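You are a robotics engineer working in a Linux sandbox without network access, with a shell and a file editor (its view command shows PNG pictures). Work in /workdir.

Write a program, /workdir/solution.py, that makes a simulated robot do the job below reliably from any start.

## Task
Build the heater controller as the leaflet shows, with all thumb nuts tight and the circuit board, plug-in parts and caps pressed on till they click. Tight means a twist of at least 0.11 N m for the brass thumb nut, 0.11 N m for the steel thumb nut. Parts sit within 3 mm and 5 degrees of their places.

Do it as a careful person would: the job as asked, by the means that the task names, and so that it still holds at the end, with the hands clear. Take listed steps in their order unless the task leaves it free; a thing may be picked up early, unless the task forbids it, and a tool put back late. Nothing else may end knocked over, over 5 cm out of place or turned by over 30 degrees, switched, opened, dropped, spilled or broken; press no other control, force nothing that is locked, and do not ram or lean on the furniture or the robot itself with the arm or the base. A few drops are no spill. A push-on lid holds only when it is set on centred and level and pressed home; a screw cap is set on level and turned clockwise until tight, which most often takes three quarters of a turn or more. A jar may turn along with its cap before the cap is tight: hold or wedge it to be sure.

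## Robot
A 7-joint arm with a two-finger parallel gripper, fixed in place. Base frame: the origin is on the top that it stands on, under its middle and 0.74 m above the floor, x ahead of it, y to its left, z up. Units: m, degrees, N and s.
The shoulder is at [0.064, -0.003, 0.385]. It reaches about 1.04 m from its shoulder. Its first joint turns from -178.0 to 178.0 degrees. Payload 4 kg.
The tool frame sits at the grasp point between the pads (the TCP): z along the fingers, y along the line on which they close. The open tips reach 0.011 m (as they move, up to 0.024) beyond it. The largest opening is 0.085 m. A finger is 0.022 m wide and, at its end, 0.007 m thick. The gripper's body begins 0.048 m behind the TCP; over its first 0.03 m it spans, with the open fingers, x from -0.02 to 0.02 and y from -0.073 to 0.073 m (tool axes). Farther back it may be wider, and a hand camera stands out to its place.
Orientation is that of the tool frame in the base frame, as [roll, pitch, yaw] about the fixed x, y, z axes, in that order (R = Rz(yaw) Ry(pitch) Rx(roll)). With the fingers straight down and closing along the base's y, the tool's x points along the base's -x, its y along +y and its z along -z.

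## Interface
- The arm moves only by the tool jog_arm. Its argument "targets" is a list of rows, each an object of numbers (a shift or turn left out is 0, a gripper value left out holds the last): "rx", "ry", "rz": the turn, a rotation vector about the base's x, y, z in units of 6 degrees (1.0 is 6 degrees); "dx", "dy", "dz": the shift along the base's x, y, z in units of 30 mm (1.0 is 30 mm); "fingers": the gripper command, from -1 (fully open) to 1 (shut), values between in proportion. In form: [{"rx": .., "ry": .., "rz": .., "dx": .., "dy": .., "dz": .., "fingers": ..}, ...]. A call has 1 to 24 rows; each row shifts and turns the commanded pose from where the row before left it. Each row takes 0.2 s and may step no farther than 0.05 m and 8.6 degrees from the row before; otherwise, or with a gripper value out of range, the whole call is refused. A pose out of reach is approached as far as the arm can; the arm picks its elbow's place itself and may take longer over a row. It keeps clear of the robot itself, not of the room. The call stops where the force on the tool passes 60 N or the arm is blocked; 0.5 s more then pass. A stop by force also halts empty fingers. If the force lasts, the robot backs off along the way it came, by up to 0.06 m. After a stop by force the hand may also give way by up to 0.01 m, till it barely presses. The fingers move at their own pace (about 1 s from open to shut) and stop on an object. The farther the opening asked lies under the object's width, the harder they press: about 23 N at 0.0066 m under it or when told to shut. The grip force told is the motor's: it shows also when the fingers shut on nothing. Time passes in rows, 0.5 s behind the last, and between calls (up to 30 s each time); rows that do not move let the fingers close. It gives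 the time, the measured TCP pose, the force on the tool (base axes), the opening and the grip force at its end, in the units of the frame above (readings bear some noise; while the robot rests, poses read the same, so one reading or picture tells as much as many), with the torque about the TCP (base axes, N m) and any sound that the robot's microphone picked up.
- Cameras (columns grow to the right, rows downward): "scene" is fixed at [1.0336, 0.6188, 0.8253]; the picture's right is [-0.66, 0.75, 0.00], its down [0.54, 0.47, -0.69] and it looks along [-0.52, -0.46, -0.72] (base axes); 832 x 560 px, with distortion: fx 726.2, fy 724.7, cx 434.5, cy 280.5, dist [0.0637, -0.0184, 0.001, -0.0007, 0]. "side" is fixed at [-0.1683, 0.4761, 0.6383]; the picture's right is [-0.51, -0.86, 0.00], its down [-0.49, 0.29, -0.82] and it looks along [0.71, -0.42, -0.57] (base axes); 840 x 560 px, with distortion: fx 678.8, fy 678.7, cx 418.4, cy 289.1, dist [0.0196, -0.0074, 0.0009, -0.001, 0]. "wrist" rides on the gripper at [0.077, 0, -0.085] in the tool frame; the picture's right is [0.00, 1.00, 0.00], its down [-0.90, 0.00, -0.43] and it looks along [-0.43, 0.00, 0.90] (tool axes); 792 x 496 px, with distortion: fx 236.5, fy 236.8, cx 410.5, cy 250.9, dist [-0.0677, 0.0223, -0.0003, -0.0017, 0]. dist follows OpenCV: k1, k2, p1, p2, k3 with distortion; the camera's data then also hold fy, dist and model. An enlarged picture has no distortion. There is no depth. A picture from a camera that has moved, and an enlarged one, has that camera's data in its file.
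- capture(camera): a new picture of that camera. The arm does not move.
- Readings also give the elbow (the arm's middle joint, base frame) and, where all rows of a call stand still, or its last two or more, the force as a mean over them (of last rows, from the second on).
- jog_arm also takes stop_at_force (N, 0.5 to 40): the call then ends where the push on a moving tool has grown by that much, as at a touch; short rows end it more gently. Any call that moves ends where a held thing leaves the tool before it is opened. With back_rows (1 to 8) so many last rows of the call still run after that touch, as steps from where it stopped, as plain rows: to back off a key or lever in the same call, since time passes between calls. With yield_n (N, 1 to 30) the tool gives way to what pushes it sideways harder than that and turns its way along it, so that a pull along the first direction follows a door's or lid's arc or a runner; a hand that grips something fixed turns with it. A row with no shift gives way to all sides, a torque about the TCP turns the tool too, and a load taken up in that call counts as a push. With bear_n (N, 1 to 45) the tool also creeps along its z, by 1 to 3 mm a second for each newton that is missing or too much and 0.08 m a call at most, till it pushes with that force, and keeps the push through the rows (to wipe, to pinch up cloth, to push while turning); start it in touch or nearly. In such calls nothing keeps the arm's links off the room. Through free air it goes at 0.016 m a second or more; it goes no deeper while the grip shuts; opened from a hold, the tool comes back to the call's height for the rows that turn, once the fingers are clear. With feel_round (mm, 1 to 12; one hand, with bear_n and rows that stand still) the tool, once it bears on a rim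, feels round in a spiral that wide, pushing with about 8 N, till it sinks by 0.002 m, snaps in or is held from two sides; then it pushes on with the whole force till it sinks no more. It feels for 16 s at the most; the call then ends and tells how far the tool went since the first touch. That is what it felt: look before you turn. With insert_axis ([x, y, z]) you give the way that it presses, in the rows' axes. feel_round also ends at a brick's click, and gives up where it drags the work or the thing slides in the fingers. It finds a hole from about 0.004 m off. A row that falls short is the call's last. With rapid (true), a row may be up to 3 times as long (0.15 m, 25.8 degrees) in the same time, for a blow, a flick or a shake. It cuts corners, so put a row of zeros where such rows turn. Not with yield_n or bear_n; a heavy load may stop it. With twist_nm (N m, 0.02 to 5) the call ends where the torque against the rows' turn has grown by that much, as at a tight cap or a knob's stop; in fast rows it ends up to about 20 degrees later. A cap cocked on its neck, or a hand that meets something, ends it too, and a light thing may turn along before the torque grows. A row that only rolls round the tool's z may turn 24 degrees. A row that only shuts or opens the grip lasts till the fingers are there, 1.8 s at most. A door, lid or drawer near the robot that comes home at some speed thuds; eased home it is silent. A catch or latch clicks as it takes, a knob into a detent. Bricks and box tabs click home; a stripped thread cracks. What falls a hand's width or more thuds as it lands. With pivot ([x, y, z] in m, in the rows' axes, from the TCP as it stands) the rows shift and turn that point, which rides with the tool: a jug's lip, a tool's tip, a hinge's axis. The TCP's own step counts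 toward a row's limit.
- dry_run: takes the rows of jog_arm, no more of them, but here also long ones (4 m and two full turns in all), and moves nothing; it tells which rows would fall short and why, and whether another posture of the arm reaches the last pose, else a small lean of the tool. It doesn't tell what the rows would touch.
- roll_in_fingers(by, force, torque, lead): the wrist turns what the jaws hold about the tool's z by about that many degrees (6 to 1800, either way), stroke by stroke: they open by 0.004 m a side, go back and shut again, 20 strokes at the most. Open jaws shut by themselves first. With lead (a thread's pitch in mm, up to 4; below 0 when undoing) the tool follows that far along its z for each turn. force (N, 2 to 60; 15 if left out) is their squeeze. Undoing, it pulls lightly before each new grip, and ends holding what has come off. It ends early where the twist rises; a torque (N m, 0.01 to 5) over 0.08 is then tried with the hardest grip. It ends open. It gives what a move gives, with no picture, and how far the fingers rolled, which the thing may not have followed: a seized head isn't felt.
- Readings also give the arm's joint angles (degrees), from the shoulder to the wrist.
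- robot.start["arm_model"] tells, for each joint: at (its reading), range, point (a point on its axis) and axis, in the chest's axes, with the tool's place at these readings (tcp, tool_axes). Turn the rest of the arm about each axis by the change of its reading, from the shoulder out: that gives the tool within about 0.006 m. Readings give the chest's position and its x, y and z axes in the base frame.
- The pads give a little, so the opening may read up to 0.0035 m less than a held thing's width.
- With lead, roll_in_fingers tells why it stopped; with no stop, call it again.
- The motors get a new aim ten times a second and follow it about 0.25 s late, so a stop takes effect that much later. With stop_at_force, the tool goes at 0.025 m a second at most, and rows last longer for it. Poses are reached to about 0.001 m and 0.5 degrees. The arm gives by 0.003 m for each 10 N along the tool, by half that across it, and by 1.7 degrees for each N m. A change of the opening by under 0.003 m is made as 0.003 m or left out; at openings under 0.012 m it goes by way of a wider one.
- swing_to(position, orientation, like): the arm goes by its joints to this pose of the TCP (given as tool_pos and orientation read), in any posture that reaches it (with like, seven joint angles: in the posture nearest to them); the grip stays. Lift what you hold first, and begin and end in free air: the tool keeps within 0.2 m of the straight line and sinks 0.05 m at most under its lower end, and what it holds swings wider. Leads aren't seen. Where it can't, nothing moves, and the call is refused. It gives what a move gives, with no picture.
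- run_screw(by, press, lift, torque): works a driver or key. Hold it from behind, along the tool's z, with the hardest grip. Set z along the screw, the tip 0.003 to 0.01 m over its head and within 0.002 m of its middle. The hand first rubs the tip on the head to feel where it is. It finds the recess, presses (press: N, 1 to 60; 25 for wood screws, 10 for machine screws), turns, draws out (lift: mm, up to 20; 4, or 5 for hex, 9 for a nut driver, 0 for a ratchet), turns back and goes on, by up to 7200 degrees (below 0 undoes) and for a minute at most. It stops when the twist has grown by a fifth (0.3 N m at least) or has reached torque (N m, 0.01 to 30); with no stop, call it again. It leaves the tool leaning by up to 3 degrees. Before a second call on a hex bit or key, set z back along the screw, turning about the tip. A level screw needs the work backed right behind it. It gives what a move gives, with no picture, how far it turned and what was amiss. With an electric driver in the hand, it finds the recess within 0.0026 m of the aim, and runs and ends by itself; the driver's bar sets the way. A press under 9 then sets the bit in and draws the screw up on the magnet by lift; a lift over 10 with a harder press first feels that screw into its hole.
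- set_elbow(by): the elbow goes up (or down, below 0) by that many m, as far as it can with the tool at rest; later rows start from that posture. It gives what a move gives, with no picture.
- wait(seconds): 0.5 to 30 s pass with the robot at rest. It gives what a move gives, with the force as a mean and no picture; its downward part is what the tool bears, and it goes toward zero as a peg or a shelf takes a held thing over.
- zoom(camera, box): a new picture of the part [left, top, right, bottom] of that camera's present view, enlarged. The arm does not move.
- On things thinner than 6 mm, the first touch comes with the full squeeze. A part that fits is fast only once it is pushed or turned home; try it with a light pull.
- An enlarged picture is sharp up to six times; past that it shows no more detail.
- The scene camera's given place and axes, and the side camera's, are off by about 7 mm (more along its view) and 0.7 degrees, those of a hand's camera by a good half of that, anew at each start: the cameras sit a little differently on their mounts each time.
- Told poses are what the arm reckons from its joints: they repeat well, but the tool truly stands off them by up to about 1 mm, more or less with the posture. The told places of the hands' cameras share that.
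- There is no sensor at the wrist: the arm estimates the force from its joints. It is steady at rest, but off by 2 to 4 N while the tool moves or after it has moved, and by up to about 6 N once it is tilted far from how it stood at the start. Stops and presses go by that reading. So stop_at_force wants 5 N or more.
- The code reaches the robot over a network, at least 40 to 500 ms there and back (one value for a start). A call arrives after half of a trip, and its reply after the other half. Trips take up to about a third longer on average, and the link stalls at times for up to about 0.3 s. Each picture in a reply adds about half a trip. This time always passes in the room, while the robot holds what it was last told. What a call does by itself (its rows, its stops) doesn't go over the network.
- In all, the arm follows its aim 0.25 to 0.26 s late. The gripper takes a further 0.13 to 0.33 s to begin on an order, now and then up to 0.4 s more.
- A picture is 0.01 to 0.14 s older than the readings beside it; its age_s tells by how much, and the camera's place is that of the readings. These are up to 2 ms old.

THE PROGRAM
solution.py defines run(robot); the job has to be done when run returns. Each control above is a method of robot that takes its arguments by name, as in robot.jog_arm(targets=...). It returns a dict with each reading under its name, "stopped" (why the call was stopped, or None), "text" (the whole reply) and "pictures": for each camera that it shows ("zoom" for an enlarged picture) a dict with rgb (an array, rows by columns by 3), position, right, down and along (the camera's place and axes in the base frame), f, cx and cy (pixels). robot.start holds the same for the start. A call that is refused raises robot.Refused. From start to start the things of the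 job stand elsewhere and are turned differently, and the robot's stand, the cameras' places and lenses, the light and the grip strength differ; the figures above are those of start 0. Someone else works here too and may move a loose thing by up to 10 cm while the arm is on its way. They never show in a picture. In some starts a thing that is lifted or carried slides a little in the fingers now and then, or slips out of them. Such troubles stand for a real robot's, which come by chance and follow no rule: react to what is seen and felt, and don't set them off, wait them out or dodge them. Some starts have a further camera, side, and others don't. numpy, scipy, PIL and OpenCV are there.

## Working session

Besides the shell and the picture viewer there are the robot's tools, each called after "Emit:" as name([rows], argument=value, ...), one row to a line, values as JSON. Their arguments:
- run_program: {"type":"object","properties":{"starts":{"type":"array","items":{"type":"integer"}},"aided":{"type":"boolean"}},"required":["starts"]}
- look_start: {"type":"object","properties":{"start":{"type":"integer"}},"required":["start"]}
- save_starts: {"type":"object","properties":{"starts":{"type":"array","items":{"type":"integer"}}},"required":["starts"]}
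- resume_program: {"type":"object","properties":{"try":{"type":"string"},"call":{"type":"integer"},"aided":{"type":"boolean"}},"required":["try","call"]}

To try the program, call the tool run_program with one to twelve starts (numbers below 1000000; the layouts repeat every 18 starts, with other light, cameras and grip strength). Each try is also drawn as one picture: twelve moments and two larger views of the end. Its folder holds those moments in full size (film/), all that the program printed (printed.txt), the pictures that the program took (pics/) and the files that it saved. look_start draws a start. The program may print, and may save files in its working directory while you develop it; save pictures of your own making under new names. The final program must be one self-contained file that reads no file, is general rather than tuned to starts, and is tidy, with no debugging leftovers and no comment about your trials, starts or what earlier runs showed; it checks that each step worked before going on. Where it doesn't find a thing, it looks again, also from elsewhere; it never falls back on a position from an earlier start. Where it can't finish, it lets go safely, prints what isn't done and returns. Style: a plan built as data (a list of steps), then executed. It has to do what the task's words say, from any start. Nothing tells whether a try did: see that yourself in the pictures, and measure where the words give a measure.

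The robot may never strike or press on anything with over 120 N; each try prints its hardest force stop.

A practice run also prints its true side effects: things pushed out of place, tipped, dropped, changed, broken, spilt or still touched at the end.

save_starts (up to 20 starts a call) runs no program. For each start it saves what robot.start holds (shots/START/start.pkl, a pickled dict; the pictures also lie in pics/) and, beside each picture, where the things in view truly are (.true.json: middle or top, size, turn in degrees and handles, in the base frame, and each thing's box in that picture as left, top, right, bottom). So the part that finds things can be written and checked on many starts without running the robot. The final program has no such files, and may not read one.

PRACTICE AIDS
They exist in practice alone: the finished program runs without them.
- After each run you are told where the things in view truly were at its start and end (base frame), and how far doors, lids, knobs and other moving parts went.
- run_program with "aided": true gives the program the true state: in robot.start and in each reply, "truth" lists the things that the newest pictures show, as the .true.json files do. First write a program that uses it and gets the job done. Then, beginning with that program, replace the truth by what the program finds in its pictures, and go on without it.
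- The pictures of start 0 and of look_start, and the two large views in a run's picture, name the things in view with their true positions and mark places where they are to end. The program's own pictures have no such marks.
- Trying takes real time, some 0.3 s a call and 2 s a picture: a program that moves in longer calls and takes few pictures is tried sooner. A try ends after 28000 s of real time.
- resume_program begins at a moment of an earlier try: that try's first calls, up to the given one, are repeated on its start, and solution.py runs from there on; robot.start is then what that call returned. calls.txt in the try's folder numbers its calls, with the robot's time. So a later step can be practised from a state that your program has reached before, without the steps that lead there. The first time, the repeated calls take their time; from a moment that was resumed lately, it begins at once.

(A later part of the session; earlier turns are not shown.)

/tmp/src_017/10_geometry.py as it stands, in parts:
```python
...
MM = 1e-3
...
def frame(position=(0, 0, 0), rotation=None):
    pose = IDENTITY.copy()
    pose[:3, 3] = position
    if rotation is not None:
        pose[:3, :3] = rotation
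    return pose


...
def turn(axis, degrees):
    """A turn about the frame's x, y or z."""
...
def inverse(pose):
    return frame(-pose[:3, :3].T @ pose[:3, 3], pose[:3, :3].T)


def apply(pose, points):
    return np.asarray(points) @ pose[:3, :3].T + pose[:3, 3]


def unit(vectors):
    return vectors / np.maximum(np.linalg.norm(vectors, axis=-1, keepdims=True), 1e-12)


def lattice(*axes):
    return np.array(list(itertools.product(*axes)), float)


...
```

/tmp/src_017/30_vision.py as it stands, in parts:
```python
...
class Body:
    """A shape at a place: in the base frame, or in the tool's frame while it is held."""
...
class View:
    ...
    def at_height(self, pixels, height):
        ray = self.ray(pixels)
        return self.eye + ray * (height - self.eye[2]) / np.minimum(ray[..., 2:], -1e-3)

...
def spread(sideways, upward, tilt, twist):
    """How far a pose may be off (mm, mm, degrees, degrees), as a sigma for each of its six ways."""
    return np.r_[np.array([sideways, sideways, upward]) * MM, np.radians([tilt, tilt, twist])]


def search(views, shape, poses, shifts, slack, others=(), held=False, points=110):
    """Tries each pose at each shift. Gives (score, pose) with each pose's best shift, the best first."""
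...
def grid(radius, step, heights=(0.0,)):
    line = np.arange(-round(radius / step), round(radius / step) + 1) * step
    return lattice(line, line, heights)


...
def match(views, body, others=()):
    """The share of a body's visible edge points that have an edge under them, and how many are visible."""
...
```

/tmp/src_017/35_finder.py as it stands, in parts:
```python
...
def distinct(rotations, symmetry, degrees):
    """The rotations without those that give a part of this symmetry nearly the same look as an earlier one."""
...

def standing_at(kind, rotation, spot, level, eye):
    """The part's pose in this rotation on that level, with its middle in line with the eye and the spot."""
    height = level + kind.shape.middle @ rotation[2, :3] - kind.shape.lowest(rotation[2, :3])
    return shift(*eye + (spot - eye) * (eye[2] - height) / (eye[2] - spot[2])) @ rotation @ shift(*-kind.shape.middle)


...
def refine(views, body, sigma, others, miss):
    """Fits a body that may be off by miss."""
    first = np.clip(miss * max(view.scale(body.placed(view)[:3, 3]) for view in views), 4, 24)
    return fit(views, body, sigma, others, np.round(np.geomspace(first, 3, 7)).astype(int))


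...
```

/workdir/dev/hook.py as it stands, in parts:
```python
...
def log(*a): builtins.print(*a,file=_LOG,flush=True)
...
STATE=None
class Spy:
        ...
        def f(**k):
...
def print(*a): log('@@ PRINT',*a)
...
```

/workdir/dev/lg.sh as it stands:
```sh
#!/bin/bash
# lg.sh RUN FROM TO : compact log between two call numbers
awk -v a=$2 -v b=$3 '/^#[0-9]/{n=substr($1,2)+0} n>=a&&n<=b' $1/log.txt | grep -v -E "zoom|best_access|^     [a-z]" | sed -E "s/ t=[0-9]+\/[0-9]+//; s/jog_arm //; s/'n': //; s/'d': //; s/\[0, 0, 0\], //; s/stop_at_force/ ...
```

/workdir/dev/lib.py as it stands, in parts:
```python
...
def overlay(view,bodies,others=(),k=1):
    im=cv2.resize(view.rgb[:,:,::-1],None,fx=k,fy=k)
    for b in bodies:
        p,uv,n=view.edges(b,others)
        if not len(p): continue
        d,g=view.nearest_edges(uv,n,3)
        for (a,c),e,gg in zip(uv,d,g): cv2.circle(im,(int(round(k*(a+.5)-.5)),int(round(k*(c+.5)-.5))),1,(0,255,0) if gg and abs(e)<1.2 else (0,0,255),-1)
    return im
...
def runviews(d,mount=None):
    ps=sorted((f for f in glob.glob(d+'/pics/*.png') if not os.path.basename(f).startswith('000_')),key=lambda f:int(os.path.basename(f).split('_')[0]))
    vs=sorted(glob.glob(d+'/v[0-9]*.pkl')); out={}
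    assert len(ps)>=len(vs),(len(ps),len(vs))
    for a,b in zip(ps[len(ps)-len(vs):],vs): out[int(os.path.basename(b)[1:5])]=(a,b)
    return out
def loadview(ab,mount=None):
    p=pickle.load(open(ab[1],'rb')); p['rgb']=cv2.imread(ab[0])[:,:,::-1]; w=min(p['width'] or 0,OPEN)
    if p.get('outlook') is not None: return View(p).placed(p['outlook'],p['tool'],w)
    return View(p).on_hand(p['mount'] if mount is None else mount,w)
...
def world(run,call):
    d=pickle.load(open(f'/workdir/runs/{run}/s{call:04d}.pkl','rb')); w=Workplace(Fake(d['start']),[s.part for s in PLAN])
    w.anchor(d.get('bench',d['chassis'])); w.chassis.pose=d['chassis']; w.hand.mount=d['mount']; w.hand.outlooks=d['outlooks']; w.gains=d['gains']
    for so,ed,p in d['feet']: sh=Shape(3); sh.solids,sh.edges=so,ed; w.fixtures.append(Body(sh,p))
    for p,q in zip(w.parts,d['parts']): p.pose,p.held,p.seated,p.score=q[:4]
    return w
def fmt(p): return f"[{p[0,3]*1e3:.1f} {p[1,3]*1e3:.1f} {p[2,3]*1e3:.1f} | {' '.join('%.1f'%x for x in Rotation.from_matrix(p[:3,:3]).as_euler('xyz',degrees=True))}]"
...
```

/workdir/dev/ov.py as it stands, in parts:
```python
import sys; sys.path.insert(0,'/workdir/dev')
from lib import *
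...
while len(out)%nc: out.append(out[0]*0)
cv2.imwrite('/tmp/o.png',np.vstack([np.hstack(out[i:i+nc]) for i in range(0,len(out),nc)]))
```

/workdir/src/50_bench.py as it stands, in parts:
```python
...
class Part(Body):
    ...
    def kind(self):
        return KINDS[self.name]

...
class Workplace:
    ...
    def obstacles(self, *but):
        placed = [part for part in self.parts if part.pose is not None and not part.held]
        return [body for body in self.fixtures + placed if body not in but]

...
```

```bash
cd /workdir; dev/lg.sh runs/020_start18 180 200 150 | grep -v swing_to; echo; dev/lg.sh runs/020_start21 170 190 150 | grep -v swing_to; echo; dev/lg.sh runs/020_start20 35 190 150 | grep  '^==\|fit\|@@' | head -20; grep -A1 '== survey' runs/020_start20/log.txt
```

```text
#180 {3, [-2.55, -1.37, -33.17]} -> [-53.3 158.8 25.6] F=[1.5, 0.4, 1.3] w=48.1
#181 {saf: 6, 5, [0.0, 0.0, -8.7]} -> [-53.1 158.9 21.3] F=[1.2, 0.7, 1.4] w=48.1 stopped in row 5: TOUCH
#182 {1, w: 59.7} -> [-53.1 158.9 21.2] F=[1.4, 0.6, 0.8] w=59.6
#183 {4, [24.3, 8.69, 36.86]} -> [-29.5 167.4 57.6] F=[1.9, 0.0, 1.4] w=59.6
== set_down heat sink 11s
#184 {1, w: 85.0} -> [-29.5 167.4 57.5] F=[2.0, 0.0, 1.4] w=85.1
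   fit[inspect] heat sink 0.54 moved [-0.42 -0.89 -3.17 | 0.51 0.25 -0.52] at [-64.89 154.42 -5.44 | 0.17 0.58 -69.79]
== inspect heat sink 5s True [-70.64 152.27 -5.54 | 0.03 -0.50 110.16] lean 0
== best_grasp heat sink 8s cost 26.5 tilt 5 w 47.7 open 59.7 gcost 22.6 [0.00 12.16 25.48 | 180.00 5.00 -90.00]
#190 {1, w: 59.7} -> [-73.4 172.8 87.1] F=[0.5, 1.6, 0.7] w=60.5
   fit[take] body 0.92 moved [0.23 0.29 -0.30 | -0.18 -0.30 0.08] at [-70.41 152.56 -5.85 | -0.19 -0.23 110.24]
#193 {3, [-1.97, -0.07, -23.25]} -> [-80.2 149.0 41.5] F=[1.5, 0.6, -0.8] w=60.5
#194 {saf: 12, 5, [-1.75, -0.55, -21.92]} -> [-81.2 149.5 23.6] F=[0.8, 2.1, 7.1] w=61.6
#195 {1, w: 0.0} -> [-77.9 150.2 29.9] F=[0.3, 1.9, 21.7] w=0.0
#196 {3, [0.0, 0.0, 9.28]} -> [-81.2 148.5 30.4] F=[1.7, 1.7, 3.4] w=0.0
#197 {1, w: 59.7} -> [-82.2 147.9 29.0] F=[1.3, 1.2, -0.2] w=60.5
#198 {4, [3.59, 1.12, 44.84]} -> [-78.4 149.9 73.9] F=[2.6, 1.2, -0.1] w=60.5
== take heat sink RAISED Trouble the heat sink was not gripped
@@ PRINT Trouble: the heat sink was not gripped.
@@ TROUBLE heat sink the heat sink was not gripped
#199 {2, [0.0, 0.0, 30.0]} -> [-78.5 149.8 103.9] F=[1.6, 0.5, -0.2] w=60.5
#200 {1, w: 85.0} -> [-78.5 149.9 103.8] F=[1.6, 0.5, -0.1] w=85.1

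   fit[follow_chassis] body 0.86 moved [0.06 -0.00 0.00 | 0.00 -0.00 0.01] at [-0.02 -0.02 0.00 | 0.00 -0.01 0.02]
   fit[sighted] body 0.77 moved [0.04 0.07 0.56 | 0.01 -0.01 -0.17] at [0.03 0.05 0.56 | 0.01 -0.01 -0.15]
== check brass nut 4s True 0.72 [49.82 24.12 32.06 | 0.17 0.20 89.85]
@@ DONE brass nut [49.79 24.12 32.07 | 0.17 0.20 89.87] 142s
#### STATE 170 begin brass nut
#171 {1, w: 85.0} -> [56.8 28.6 117.7] F=[0.9, -0.3, 0.0] w=85.3
#177 {2, [0.0, 0.0, -20.0]} -> [-122.2 92.1 78.6] F=[0.4, -3.3, -1.0] w=85.3
   fit[inspect] brass nut 0.90 moved [0.77 -0.31 0.92 | 2.24 -0.30 -1.56] at [-122.61 82.95 -6.09 | -0.90 0.41 -3.48]
== inspect brass nut 6s True [-122.63 83.02 -6.11 | -0.49 0.52 -2.43] lean 1
== best_grasp brass nut 1s cost 15.8 tilt 0 w 18.0 open 30.0 gcost 7.5 [-0.00 -0.00 28.21 | 180.00 0.00 180.00]
#179 {1, w: 30.0} -> [-122.1 92.3 78.2] F=[1.0, -3.3, -0.8] w=29.6
#180 {2, [0.0, 0.0, 20.0]} -> [-122.2 92.3 98.4] F=[0.0, -3.0, -0.4] w=29.6
#182 {4, [0.0, 0.0, -40.0]} -> [-122.6 83.3 67.1] F=[1.0, -2.0, -0.3] w=29.6
   fit[take] body 0.82 moved [-0.60 -0.42 0.02 | -0.00 -0.11 0.01] at [-123.23 82.59 -6.09 | -0.49 0.41 -2.42]
#184 {3, [-0.89, -0.6, -22.98]} -> [-123.6 83.0 43.7] F=[0.0, -2.3, 0.4] w=29.6
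#185 {saf: 12, 5, [-0.15, -0.17, -22.0]} -> [-123.6 82.9 21.8] F=[0.3, -1.9, 0.2] w=29.6
#186 {1, w: 0.0} -> [-123.5 82.8 22.0] F=[0.2, -1.7, 0.0] w=0.0
#187 {1, w: 30.0} -> [-123.5 82.8 22.0] F=[0.4, -1.8, 0.1] w=29.9
#188 {4, [0.31, 0.35, 45.0]} -> [-122.6 83.5 67.3] F=[0.5, -2.2, -0.5] w=29.9
== take brass nut RAISED Trouble the brass nut was not gripped
@@ PRINT Trouble: the brass nut was not gripped.
@@ TROUBLE brass nut the brass nut was not gripped
#189 {2, [0.0, 0.0, 30.0]} -> [-123.1 83.6 97.5] F=[1.3, -2.2, 0.0] w=29.9
#190 {1, w: 85.0} -> [-123.1 83.7 97.0] F=[1.4, -2.4, 0.1] w=85.3

== survey  177s
   fit[inspect] heat sink 0.78 moved [0.51 -0.06 0.26 | -0.34 -0.68 0.09] at [333.99 122.13 -6.60 | -0.14 -0.14 161.22]
== inspect heat sink 12s True [333.99 122.13 -6.60 | -0.14 -0.14 161.22] lean 0
== best_grasp heat sink 0s cost inf
== best_grasp heat sink 1s cost 97.2 tilt 45 w 79.7 open 85.0 gcost 21.5 [9.02 -0.00 18.02 | 180.00 -45.00 180.00]
   fit[take] body 0.92 moved [-0.17 -0.23 -0.49 | 1.11 0.50 0.00] at [334.03 121.84 -7.09 | -0.18 -1.35 161.22]
== take heat sink 6s
== see_held heat sink 3s 0.81 [-5.96 0.11 19.93 | 179.79 44.66 179.50]
== see_held heat sink 3s 0.73 [-6.31 0.18 19.67 | 179.64 47.22 179.48]
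== set_down heat sink 18s
   fit[inspect] heat sink 0.87 moved [-0.04 0.66 -1.04 | -0.09 0.25 -0.37] at [-320.24 125.49 -5.56 | 0.02 -0.08 163.65]
== inspect heat sink 8s False [-320.24 125.49 -5.56 | 0.02 -0.08 163.65] lean 0
   fit[inspect] heat sink 0.88 moved [0.29 -0.40 0.97 | -0.88 0.40 0.08] at [-320.26 125.46 -5.79 | 0.01 -0.27 163.68]
== inspect heat sink 7s False [-320.26 125.46 -5.79 | 0.01 -0.27 163.68] lean 0
   fit[inspect] heat sink 0.19 moved [0.94 -0.15 3.23 | -0.16 -8.27 -1.24] at [-314.69 196.51 -0.76 | -3.62 -9.43 89.79]
== inspect heat sink 7s False [-319.17 176.22 -23.88 | 8.96 -6.11 92.28] lean 11
   fit[inspect] heat sink 0.26 moved [1.04 -0.36 -4.93 | -6.62 7.29 0.17] at [-265.37 155.25 -9.73 | 10.27 -0.12 -179.96]
== inspect heat sink 7s False [-265.54 157.39 -9.17 | 3.34 0.34 -179.94] lean 3
   fit[inspect] heat sink 0.88 moved [-0.09 -0.15 0.44 | -0.66 0.40 0.19] at [-320.32 125.18 -5.87 | 0.16 -0.18 163.70]
== inspect heat sink 5s False [-320.32 125.18 -5.87 | 0.16 -0.18 163.70] lean 0
== survey  177s 
     heat sink [333.59 121.80 -6.86 | 0.32 -0.75 161.13]
```

```bash
cd /workdir; for s in 0 1 9 10 12 16; do echo "-- $s"; awk '/@@ DROP/{printf "%s %s: ", $3,$4; f=2} f>0&&/zoom wrist/{printf "%s ", $1; f--; if(f==0) print ""} /STATE.*dropped/{printf "state %s ", $3}' runs/018_start$s/log.txt; done; cat > /tmp/t.py <<'E'
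import sys; sys.path.insert(0,'/workdir/dev')
from lib import *
import re
L=[]
for s in (0,1,9,10,12,16):
    d=f'runs/018_start{s}'; R=runviews(d); log=open(d+'/log.txt').read()
    for m in re.finditer(r'#### STATE (\d+) dropped (.*)',log):
        k=min(j for j in R if j>int(m.group(1))); im=cv2.resize(cv2.imread(R[k][0]),(380,238),interpolation=cv2.INTER_AREA); cv2.putText(im,f'{s} {k} {m.group(2)}',(3,14),0,0.5,(0,0,255),1); L.append(im)
while len(L)%4: L.append(L[0]*0)
cv2.imwrite('/tmp/o.png',np.vstack([np.hstack(L[i:i+4]) for i in range(0,len(L),4)]))
E
python3 /tmp/t.py
```

```text
-- 0
silver panel: state 58 #62 #64 
black panel: state 80 #84 #86 
vent panel: state 101 #105 #107 
vent panel: state 122 #126 #128 
-- 1
silver panel: state 63 #67 #69 
black panel: state 85 #89 #91 
vent panel: state 106 #110 #112 
vent panel: state 127 #131 #133 
-- 9
silver panel: state 57 #61 #63 
black panel: state 79 #83 #85 
vent panel: state 100 #104 #106 
vent panel: state 121 #125 #127 
-- 10
silver panel: state 58 #62 #64 
black panel: state 82 #86 #88 
vent panel: state 103 #107 #109 
vent panel: state 124 #128 #130 
-- 12
silver panel: state 57 #61 #63 
black panel: state 80 #84 #86 
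vent panel: state 101 #105 #107 
vent panel: state 122 #126 #128 
-- 16
silver panel: state 57 #61 #63 
black panel: state 79 #83 #85 
vent panel: state 100 #104 #106 
vent panel: state 121 #125 #127 
```

View /tmp/o.png

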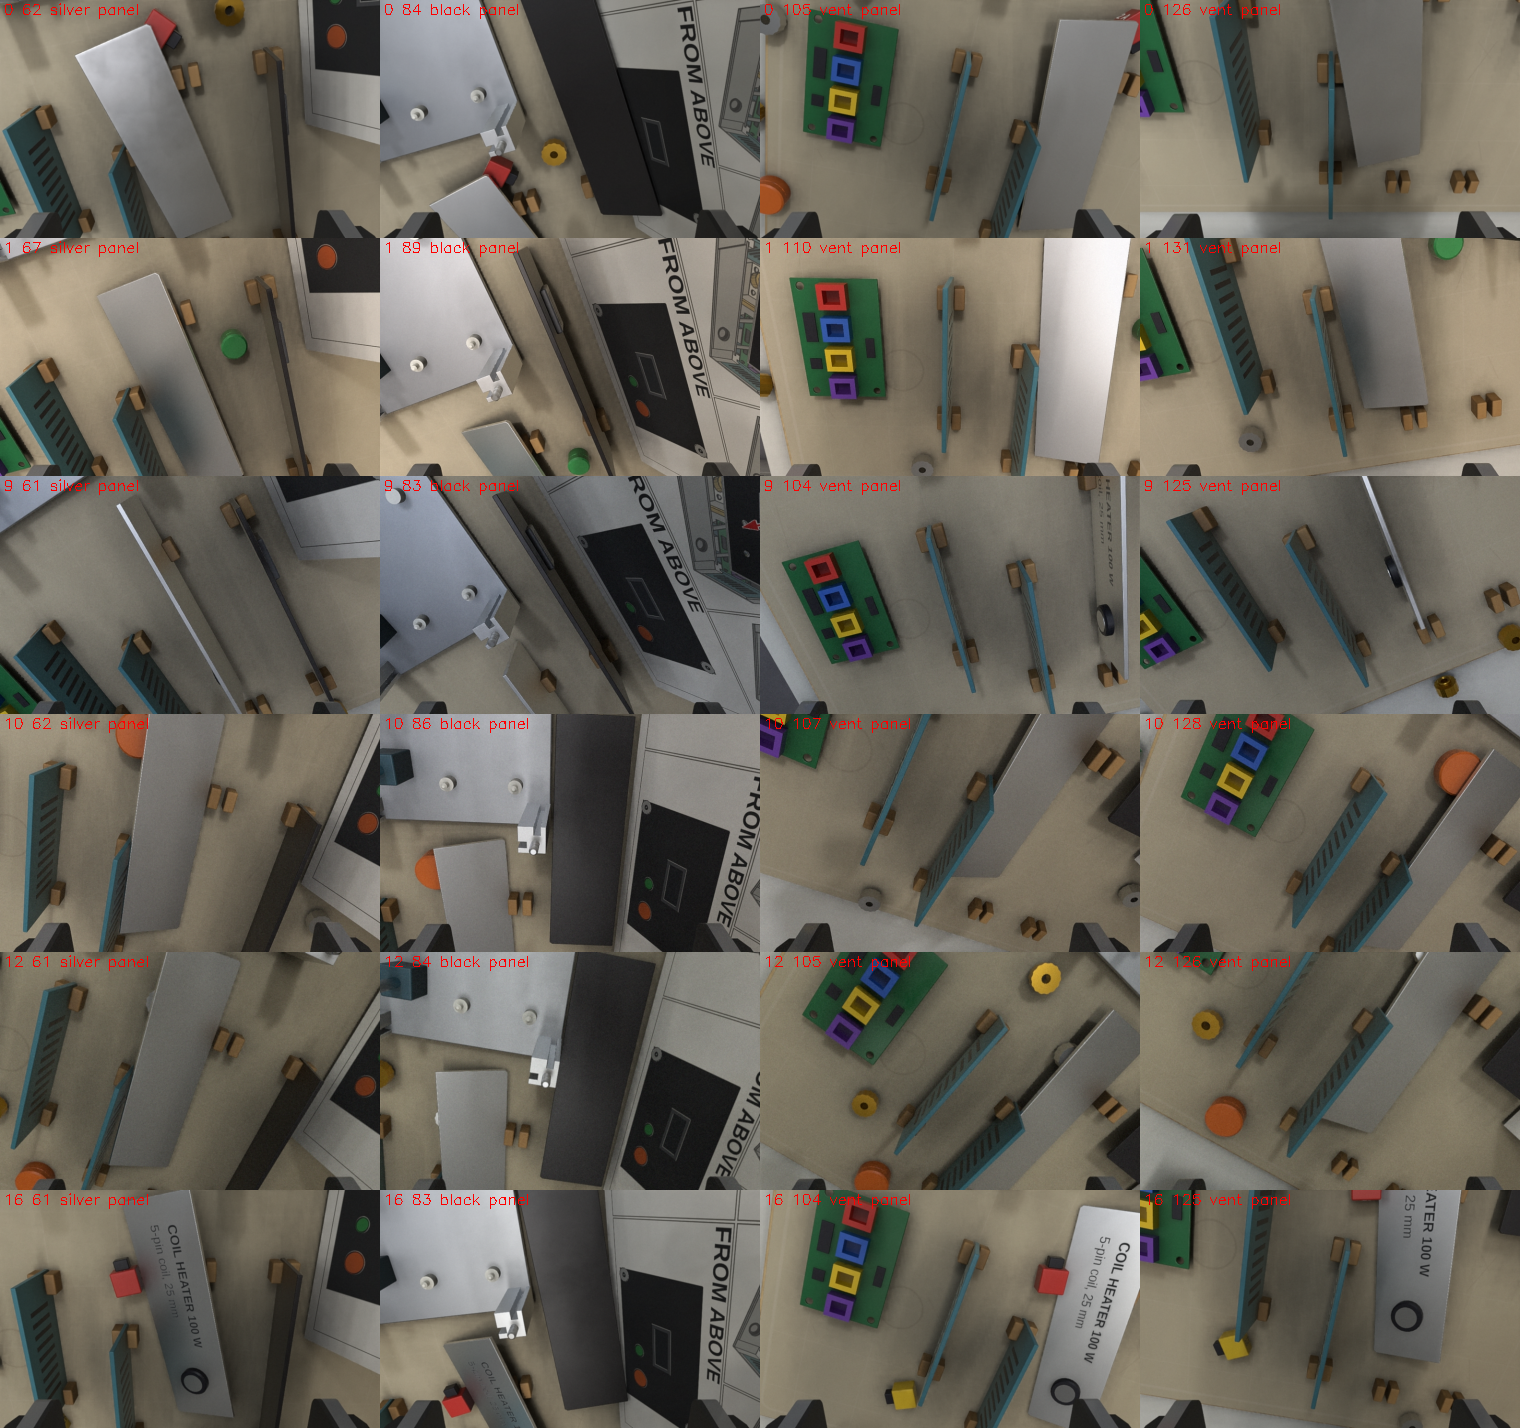

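```bash
cd /workdir; cat > /tmp/sl.py <<'E'
import glob,re,numpy as np
n=0
for d in sorted(glob.glob('/workdir/runs/0[12]*_start*')):
    try: L=open(d+'/log.txt').read().split('\n')
    except: continue
    if d.split('/')[-1][:3] in('018',): continue
    p0=None
    for i,l in enumerate(L):
        m=re.match(r'#(\d+) t=(\d+)/\d+ (\w+) .*-> \[(.*?)\].* w=([\d.-]+)',l)
        if l.startswith('== take') and 'RAISED' not in l: p0=last; name=l.split()[2:4]; n+=1; held=True; k0=kk
        if m:
            last=np.array([float(x) for x in m.group(4).split()]); kk=int(m.group(1))
            if p0 is not None and "'w':" in l: p0=None
            if p0 is not None and ('left the tool' in l or float(m.group(5))<1):
                print(d.split('/')[-1],kk,kk-k0,' '.join(name),m.group(3),np.round(last-p0),'left' if 'left the tool' in l else ''); p0=None
print(n,'lifts')
E
python3 /tmp/sl.py
```

```text
011_start0 399 2 yellow plug swing_to [-10.   9. -19.] left
011_start4 988 3 steel nut swing_to [-0. -2. 24.] left
013_start0 197 17 brass nut roll_in_fingers [172.  55.  37.] 
013_start0 227 3 brass nut roll_in_fingers [-4.  7. -1.] 
013_start0 256 3 brass nut roll_in_fingers [-18.  26.   0.] 
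013_start0 283 3 brass nut roll_in_fingers [-21.  24.   2.] 
013_start0 310 3 brass nut roll_in_fingers [-21.  20.   2.] 
013_start0 337 3 brass nut roll_in_fingers [-22.  16.   1.] 
013_start11 794 19 steel nut roll_in_fingers [ -20. -152.   67.] 
013_start11 902 20 steel nut roll_in_fingers [-312. -157.   98.] 
013_start2 183 14 brass nut roll_in_fingers [ 366. -178.   38.] 
013_start2 211 3 brass nut roll_in_fingers [-18.   7.  -2.] 
013_start2 238 3 brass nut roll_in_fingers [-20.   7.   1.] 
013_start2 265 3 brass nut roll_in_fingers [-22.   5.   2.] 
013_start2 291 3 brass nut roll_in_fingers [-21.   3.   2.] 
013_start2 317 3 brass nut roll_in_fingers [-21.   6.   1.] 
013_start3 156 15 brass nut roll_in_fingers [ 313. -182.   41.] 
013_start3 185 3 brass nut roll_in_fingers [-4.  6. -5.] 
013_start3 214 3 brass nut roll_in_fingers [-19.  26.   0.] 
013_start3 241 3 brass nut roll_in_fingers [-16.  25.   1.] 
013_start3 268 3 brass nut roll_in_fingers [-16.   9.   1.] 
013_start3 295 3 brass nut roll_in_fingers [-21.  16.  -1.] 
015_start14 55 1 silver panel jog_arm [ 0. -0. 42.] left
016_start0 614 1 purple plug jog_arm [-0. -0. 46.] left
016_start5 444 3 yellow plug swing_to [110.  89. 118.] left
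016_start5 460 3 yellow plug swing_to [35. 12. 61.] left
016_start6 911 41 steel nut roll_in_fingers [ 80. -43.  66.] 
017_start10 231 1 circuit board jog_arm [-0. -1. 59.] left
017_start10 848 1 lid 5s jog_arm [-0.  0. 30.] left
017_start10 909 1 steel nut jog_arm [-1. -0. 36.] left
017_start12 826 3 steel nut swing_to [ 18. -26.  96.] left
017_start14 904 1 steel nut jog_arm [ 0.  0. 91.] left
017_start14 1031 1 steel nut jog_arm [ 0. -0. 92.] left
017_start17 377 1 blue plug jog_arm [ 0.  0. 40.] left
017_start8 425 1 blue plug jog_arm [-0.  0. 38.] left
017_start8 733 5 black panel swing_to [147.  12.  93.] left
020_start21 88 5 relay 6s swing_to [-64. -85. 176.] left
020_start22 603 1 yellow plug jog_arm [-0.  0. 49.] left
020_start22 670 1 purple plug jog_arm [ 1. -0. 35.] left
020_start22 860 1 vent panel jog_arm [-0.  1. 40.] left
020_start23 847 5 vent panel swing_to [59. -4. 90.] left
020_start29 965 1 orange cap jog_arm [-0. -0. 77.] left
020_start33 848 1 steel nut jog_arm [ 0.  0. 84.] left
884 lifts
```

```bash
cd /workdir; cp -r src /tmp/src_020; python3 - <<'E'
p='src/35_finder.py'; s=open(p).read()
s+='''

def find_fallen(views, kind, spot, reach, others):
    """Scans the first view for a panel that lies anyhow within reach of the spot: (score, pose), the best first."""
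    eye, found, results = views[0].eye, [], []
    for height in (0.005, 0.03, 0.055):
        poses = [standing_at(kind, rotation, spot, spot[2] + height, eye) for rotation in tumbled(kind)]
        for _, pose in search(views[:1], kind.shape, poses, grid(reach, 0.0035), 0.004, points=60)[:60]:
            along = np.linspace(-0.018, 0.018, 13)[:, None, None] * unit(eye - apply(pose, kind.shape.middle))
            found += search(views, kind.shape, [pose], (along + grid(0.004, 0.002)).reshape(-1, 3), 0.003, others)
    for _, pose in sorted(found, key=lambda result: -result[0])[:16]:
        body = Body(kind.shape, pose)
        refine(views, body, spread(3, 3, 8, 8), others, 0.006)
        results.append((settle(views, body, others), body.pose))
    return sorted(results, key=lambda result: -result[0])


def settle(views, body, others):
    """Fits a panel, whose close pairs of edges are easily mistaken for each other."""
    corners, across = body.corners[:8], body.pose[:3, 1]
    foot = frame(corners[np.argsort(corners[:, 2])[:4]].mean(0)) @ turn("z", np.degrees(np.arctan2(-across[0], across[1])))
    leaning = [foot @ turn("x", angle) @ inverse(foot) @ body.pose for angle in np.arange(-6, 6.1, 0.5)]
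    shifts = lattice(np.arange(-3, 3.1, 1), np.arange(-3, 3.1, 0.5), np.arange(-3, 3.1, 1)) * MM @ body.pose[:3, :3].T
    body.pose = search(views, body.shape, leaning, shifts, 0.0005, others)[0][1]
    return refine(views, body, spread(1, 1, 1, 1), others, 0.001)
'''
s=s.replace('''def standing_at(''','''@cache
def tumbled(kind):
    """The ways in which a part that has fallen may be turned."""
    if len(kind.rests) > 1:
        anyhow = [frame(rotation=each) for each in Rotation.random(2500, 0).as_matrix()]
        return distinct(anyhow, kind.symmetry, 20 if kind.symmetry else 14)
    rolls = (-24, -12, 0, 12, 24) if kind.patch else (0, 25, 50, 70, 90, 110, 130, 155)
    yaws = np.arange(0, 360 if kind.patch and kind.symmetry == 1 else 180, 4)
    return [turn("z", yaw) @ turn("y", pitch) @ turn("x", roll)
            for yaw, pitch, roll in itertools.product(yaws, (-30, -19, -9, 0, 9, 19, 30), rolls)]


def standing_at(''')
open(p,'w').write(s)
E
cat > dev/t_fallen.py <<'E'
import sys; sys.path.insert(0,'/workdir/dev')
from lib import *
import re
cases=[]
for s in (0,1,9,10,12,16):
    d=f'018_start{s}'; log=open('runs/'+d+'/log.txt').read()
    for m in list(re.finditer(r'#### STATE (\d+) dropped (.*)',log))[:2]: cases.append((d,int(m.group(1)),m.group(2),None))
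cases+=[('020_start23',None,'vent panel',[856,861,859]),('017_start8',None,'black panel',[742,745,747])]
sel=[int(a) for a in sys.argv[2:]]; out=[]
for i in sel:
    d,c,name,ks=cases[i]; R=runviews('runs/'+d)
    if c is None: c=max(int(f[-8:-4]) for f in glob.glob(f'runs/{d}/s*.pkl') if int(f[-8:-4])<ks[0])
    w=world(d,c); ks=sorted(j for j in R if j>c)[:2] if ks is None else [min(R,key=lambda j:abs(j-k)) for k in ks]
    views=[loadview(R[k]) for k in ks]; part=[p for p in w.parts if p.name==name and not p.seated][0]
    spot=views[0].at_height(views[0].size/2,w.level); t=time.time()
    r=find_fallen(views,part.kind,spot,0.08,w.obstacles(part))
    print(i,d,name,f'{time.time()-t:.0f}s',fmt(inverse(w.bench.pose)@r[0][1]),' '.join(f'{a:.2f}/{np.linalg.norm(apply(p,part.shape.middle)-apply(r[0][1],part.shape.middle))*1e3:.0f}' for a,p in r[:8]),flush=True)
    out+=[cv2.resize(overlay(v,[Body(part.shape,r[0][1])],w.obstacles(part)),(380,238),interpolation=cv2.INTER_AREA) for v in views[:2]]
while len(out)%4: out.append(out[0]*0)
cv2.imwrite(sys.argv[1],np.vstack([np.hstack(out[i:i+4]) for i in range(0,len(out),4)]))
E
export OMP_NUM_THREADS=1 OPENBLAS_NUM_THREADS=1; (python3 dev/t_fallen.py /tmp/a.png 0 1 2 3 4 5 12 > /tmp/a.txt 2>&1 &  python3 dev/t_fallen.py /tmp/b.png 6 7 8 9 10 11 13 > /tmp/b.txt 2>&1; wait); cat /tmp/a.txt /tmp/b.txt;  python3 -c "
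import cv2,numpy as np
cv2.imwrite('/tmp/o.png',np.vstack([cv2.imread('/tmp/a.png'),cv2.imread('/tmp/b.png')]))"
```

```text
0 018_start0 silver panel 72s [-212.0 5.6 9.4 | 95.0 -6.4 10.1] 0.68/0 0.68/0 0.68/0 0.68/0 0.67/0 0.67/0 0.67/0 0.55/90
1 018_start0 black panel 81s [-98.5 -93.6 1.6 | 58.1 5.5 3.3] 0.93/0 0.93/0 0.93/0 0.93/0 0.85/26 0.81/46 0.76/56 0.71/47
2 018_start1 silver panel 79s [-215.1 -0.9 -4.9 | 68.5 0.3 4.6] 0.79/0 0.54/79 0.53/51 0.51/76 0.48/98 0.47/92 0.46/114 0.41/80
3 018_start1 black panel 85s [-108.0 -98.5 43.6 | 155.4 -0.2 0.0] 0.81/0 0.66/10 0.63/10 0.62/44 0.60/40 0.57/6 0.55/49 0.55/20
4 018_start9 silver panel 86s [-235.1 -95.5 -7.0 | -1.6 -0.1 179.9] 0.86/0 0.61/38 0.56/39 0.53/28 0.51/93 0.50/74 0.48/5 0.46/60
5 018_start9 black panel 66s [-119.1 -172.3 18.8 | 107.4 0.0 -180.0] 0.91/0 0.91/6 0.89/6 0.84/50 0.83/50 0.74/39 0.61/40 0.60/50
12 020_start23 vent panel 82s [-204.5 -3.4 -6.0 | 69.0 0.2 20.4] 0.89/0 0.87/0 0.86/0 0.86/0 0.84/1 0.84/1 0.84/1 0.83/1
6 018_start10 silver panel 72s [-191.3 -35.1 -6.4 | 66.2 0.0 -177.6] 0.72/0 0.63/1 0.63/1 0.60/99 0.59/103 0.57/130 0.53/112 0.51/49
7 018_start10 black panel 81s [-105.0 -116.4 4.9 | 89.5 -5.2 179.7] 0.76/0 0.76/0 0.75/0 0.75/1 0.73/0 0.66/11 0.65/3 0.64/1
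8 018_start12 silver panel 75s [-195.9 9.7 12.1 | 111.9 0.3 4.0] 0.73/0 0.73/0 0.72/0 0.72/0 0.57/1 0.52/130 0.48/106 0.46/49
9 018_start12 black panel 80s [-104.5 -66.1 5.3 | 90.6 5.4 -0.3] 0.81/0 0.67/1 0.61/32 0.61/4 0.60/1 0.59/3 0.58/33 0.57/3
10 018_start16 silver panel 77s [-199.2 -9.1 -6.1 | 64.2 0.2 12.7] 0.84/0 0.32/84 0.31/89 0.31/93 0.31/84 0.30/90 0.30/91 0.30/91
11 018_start16 black panel 80s [-95.1 -71.8 4.8 | 91.4 5.2 3.6] 0.78/0 0.77/0 0.77/0 0.77/0 0.77/0 0.77/0 0.75/0 0.56/3
13 017_start8 black panel 105s [-105.7 -108.9 4.5 | 108.3 -5.8 169.6] 0.79/0 0.77/16 0.77/16 0.77/17 0.67/63 0.62/63 0.55/31 0.50/38
```

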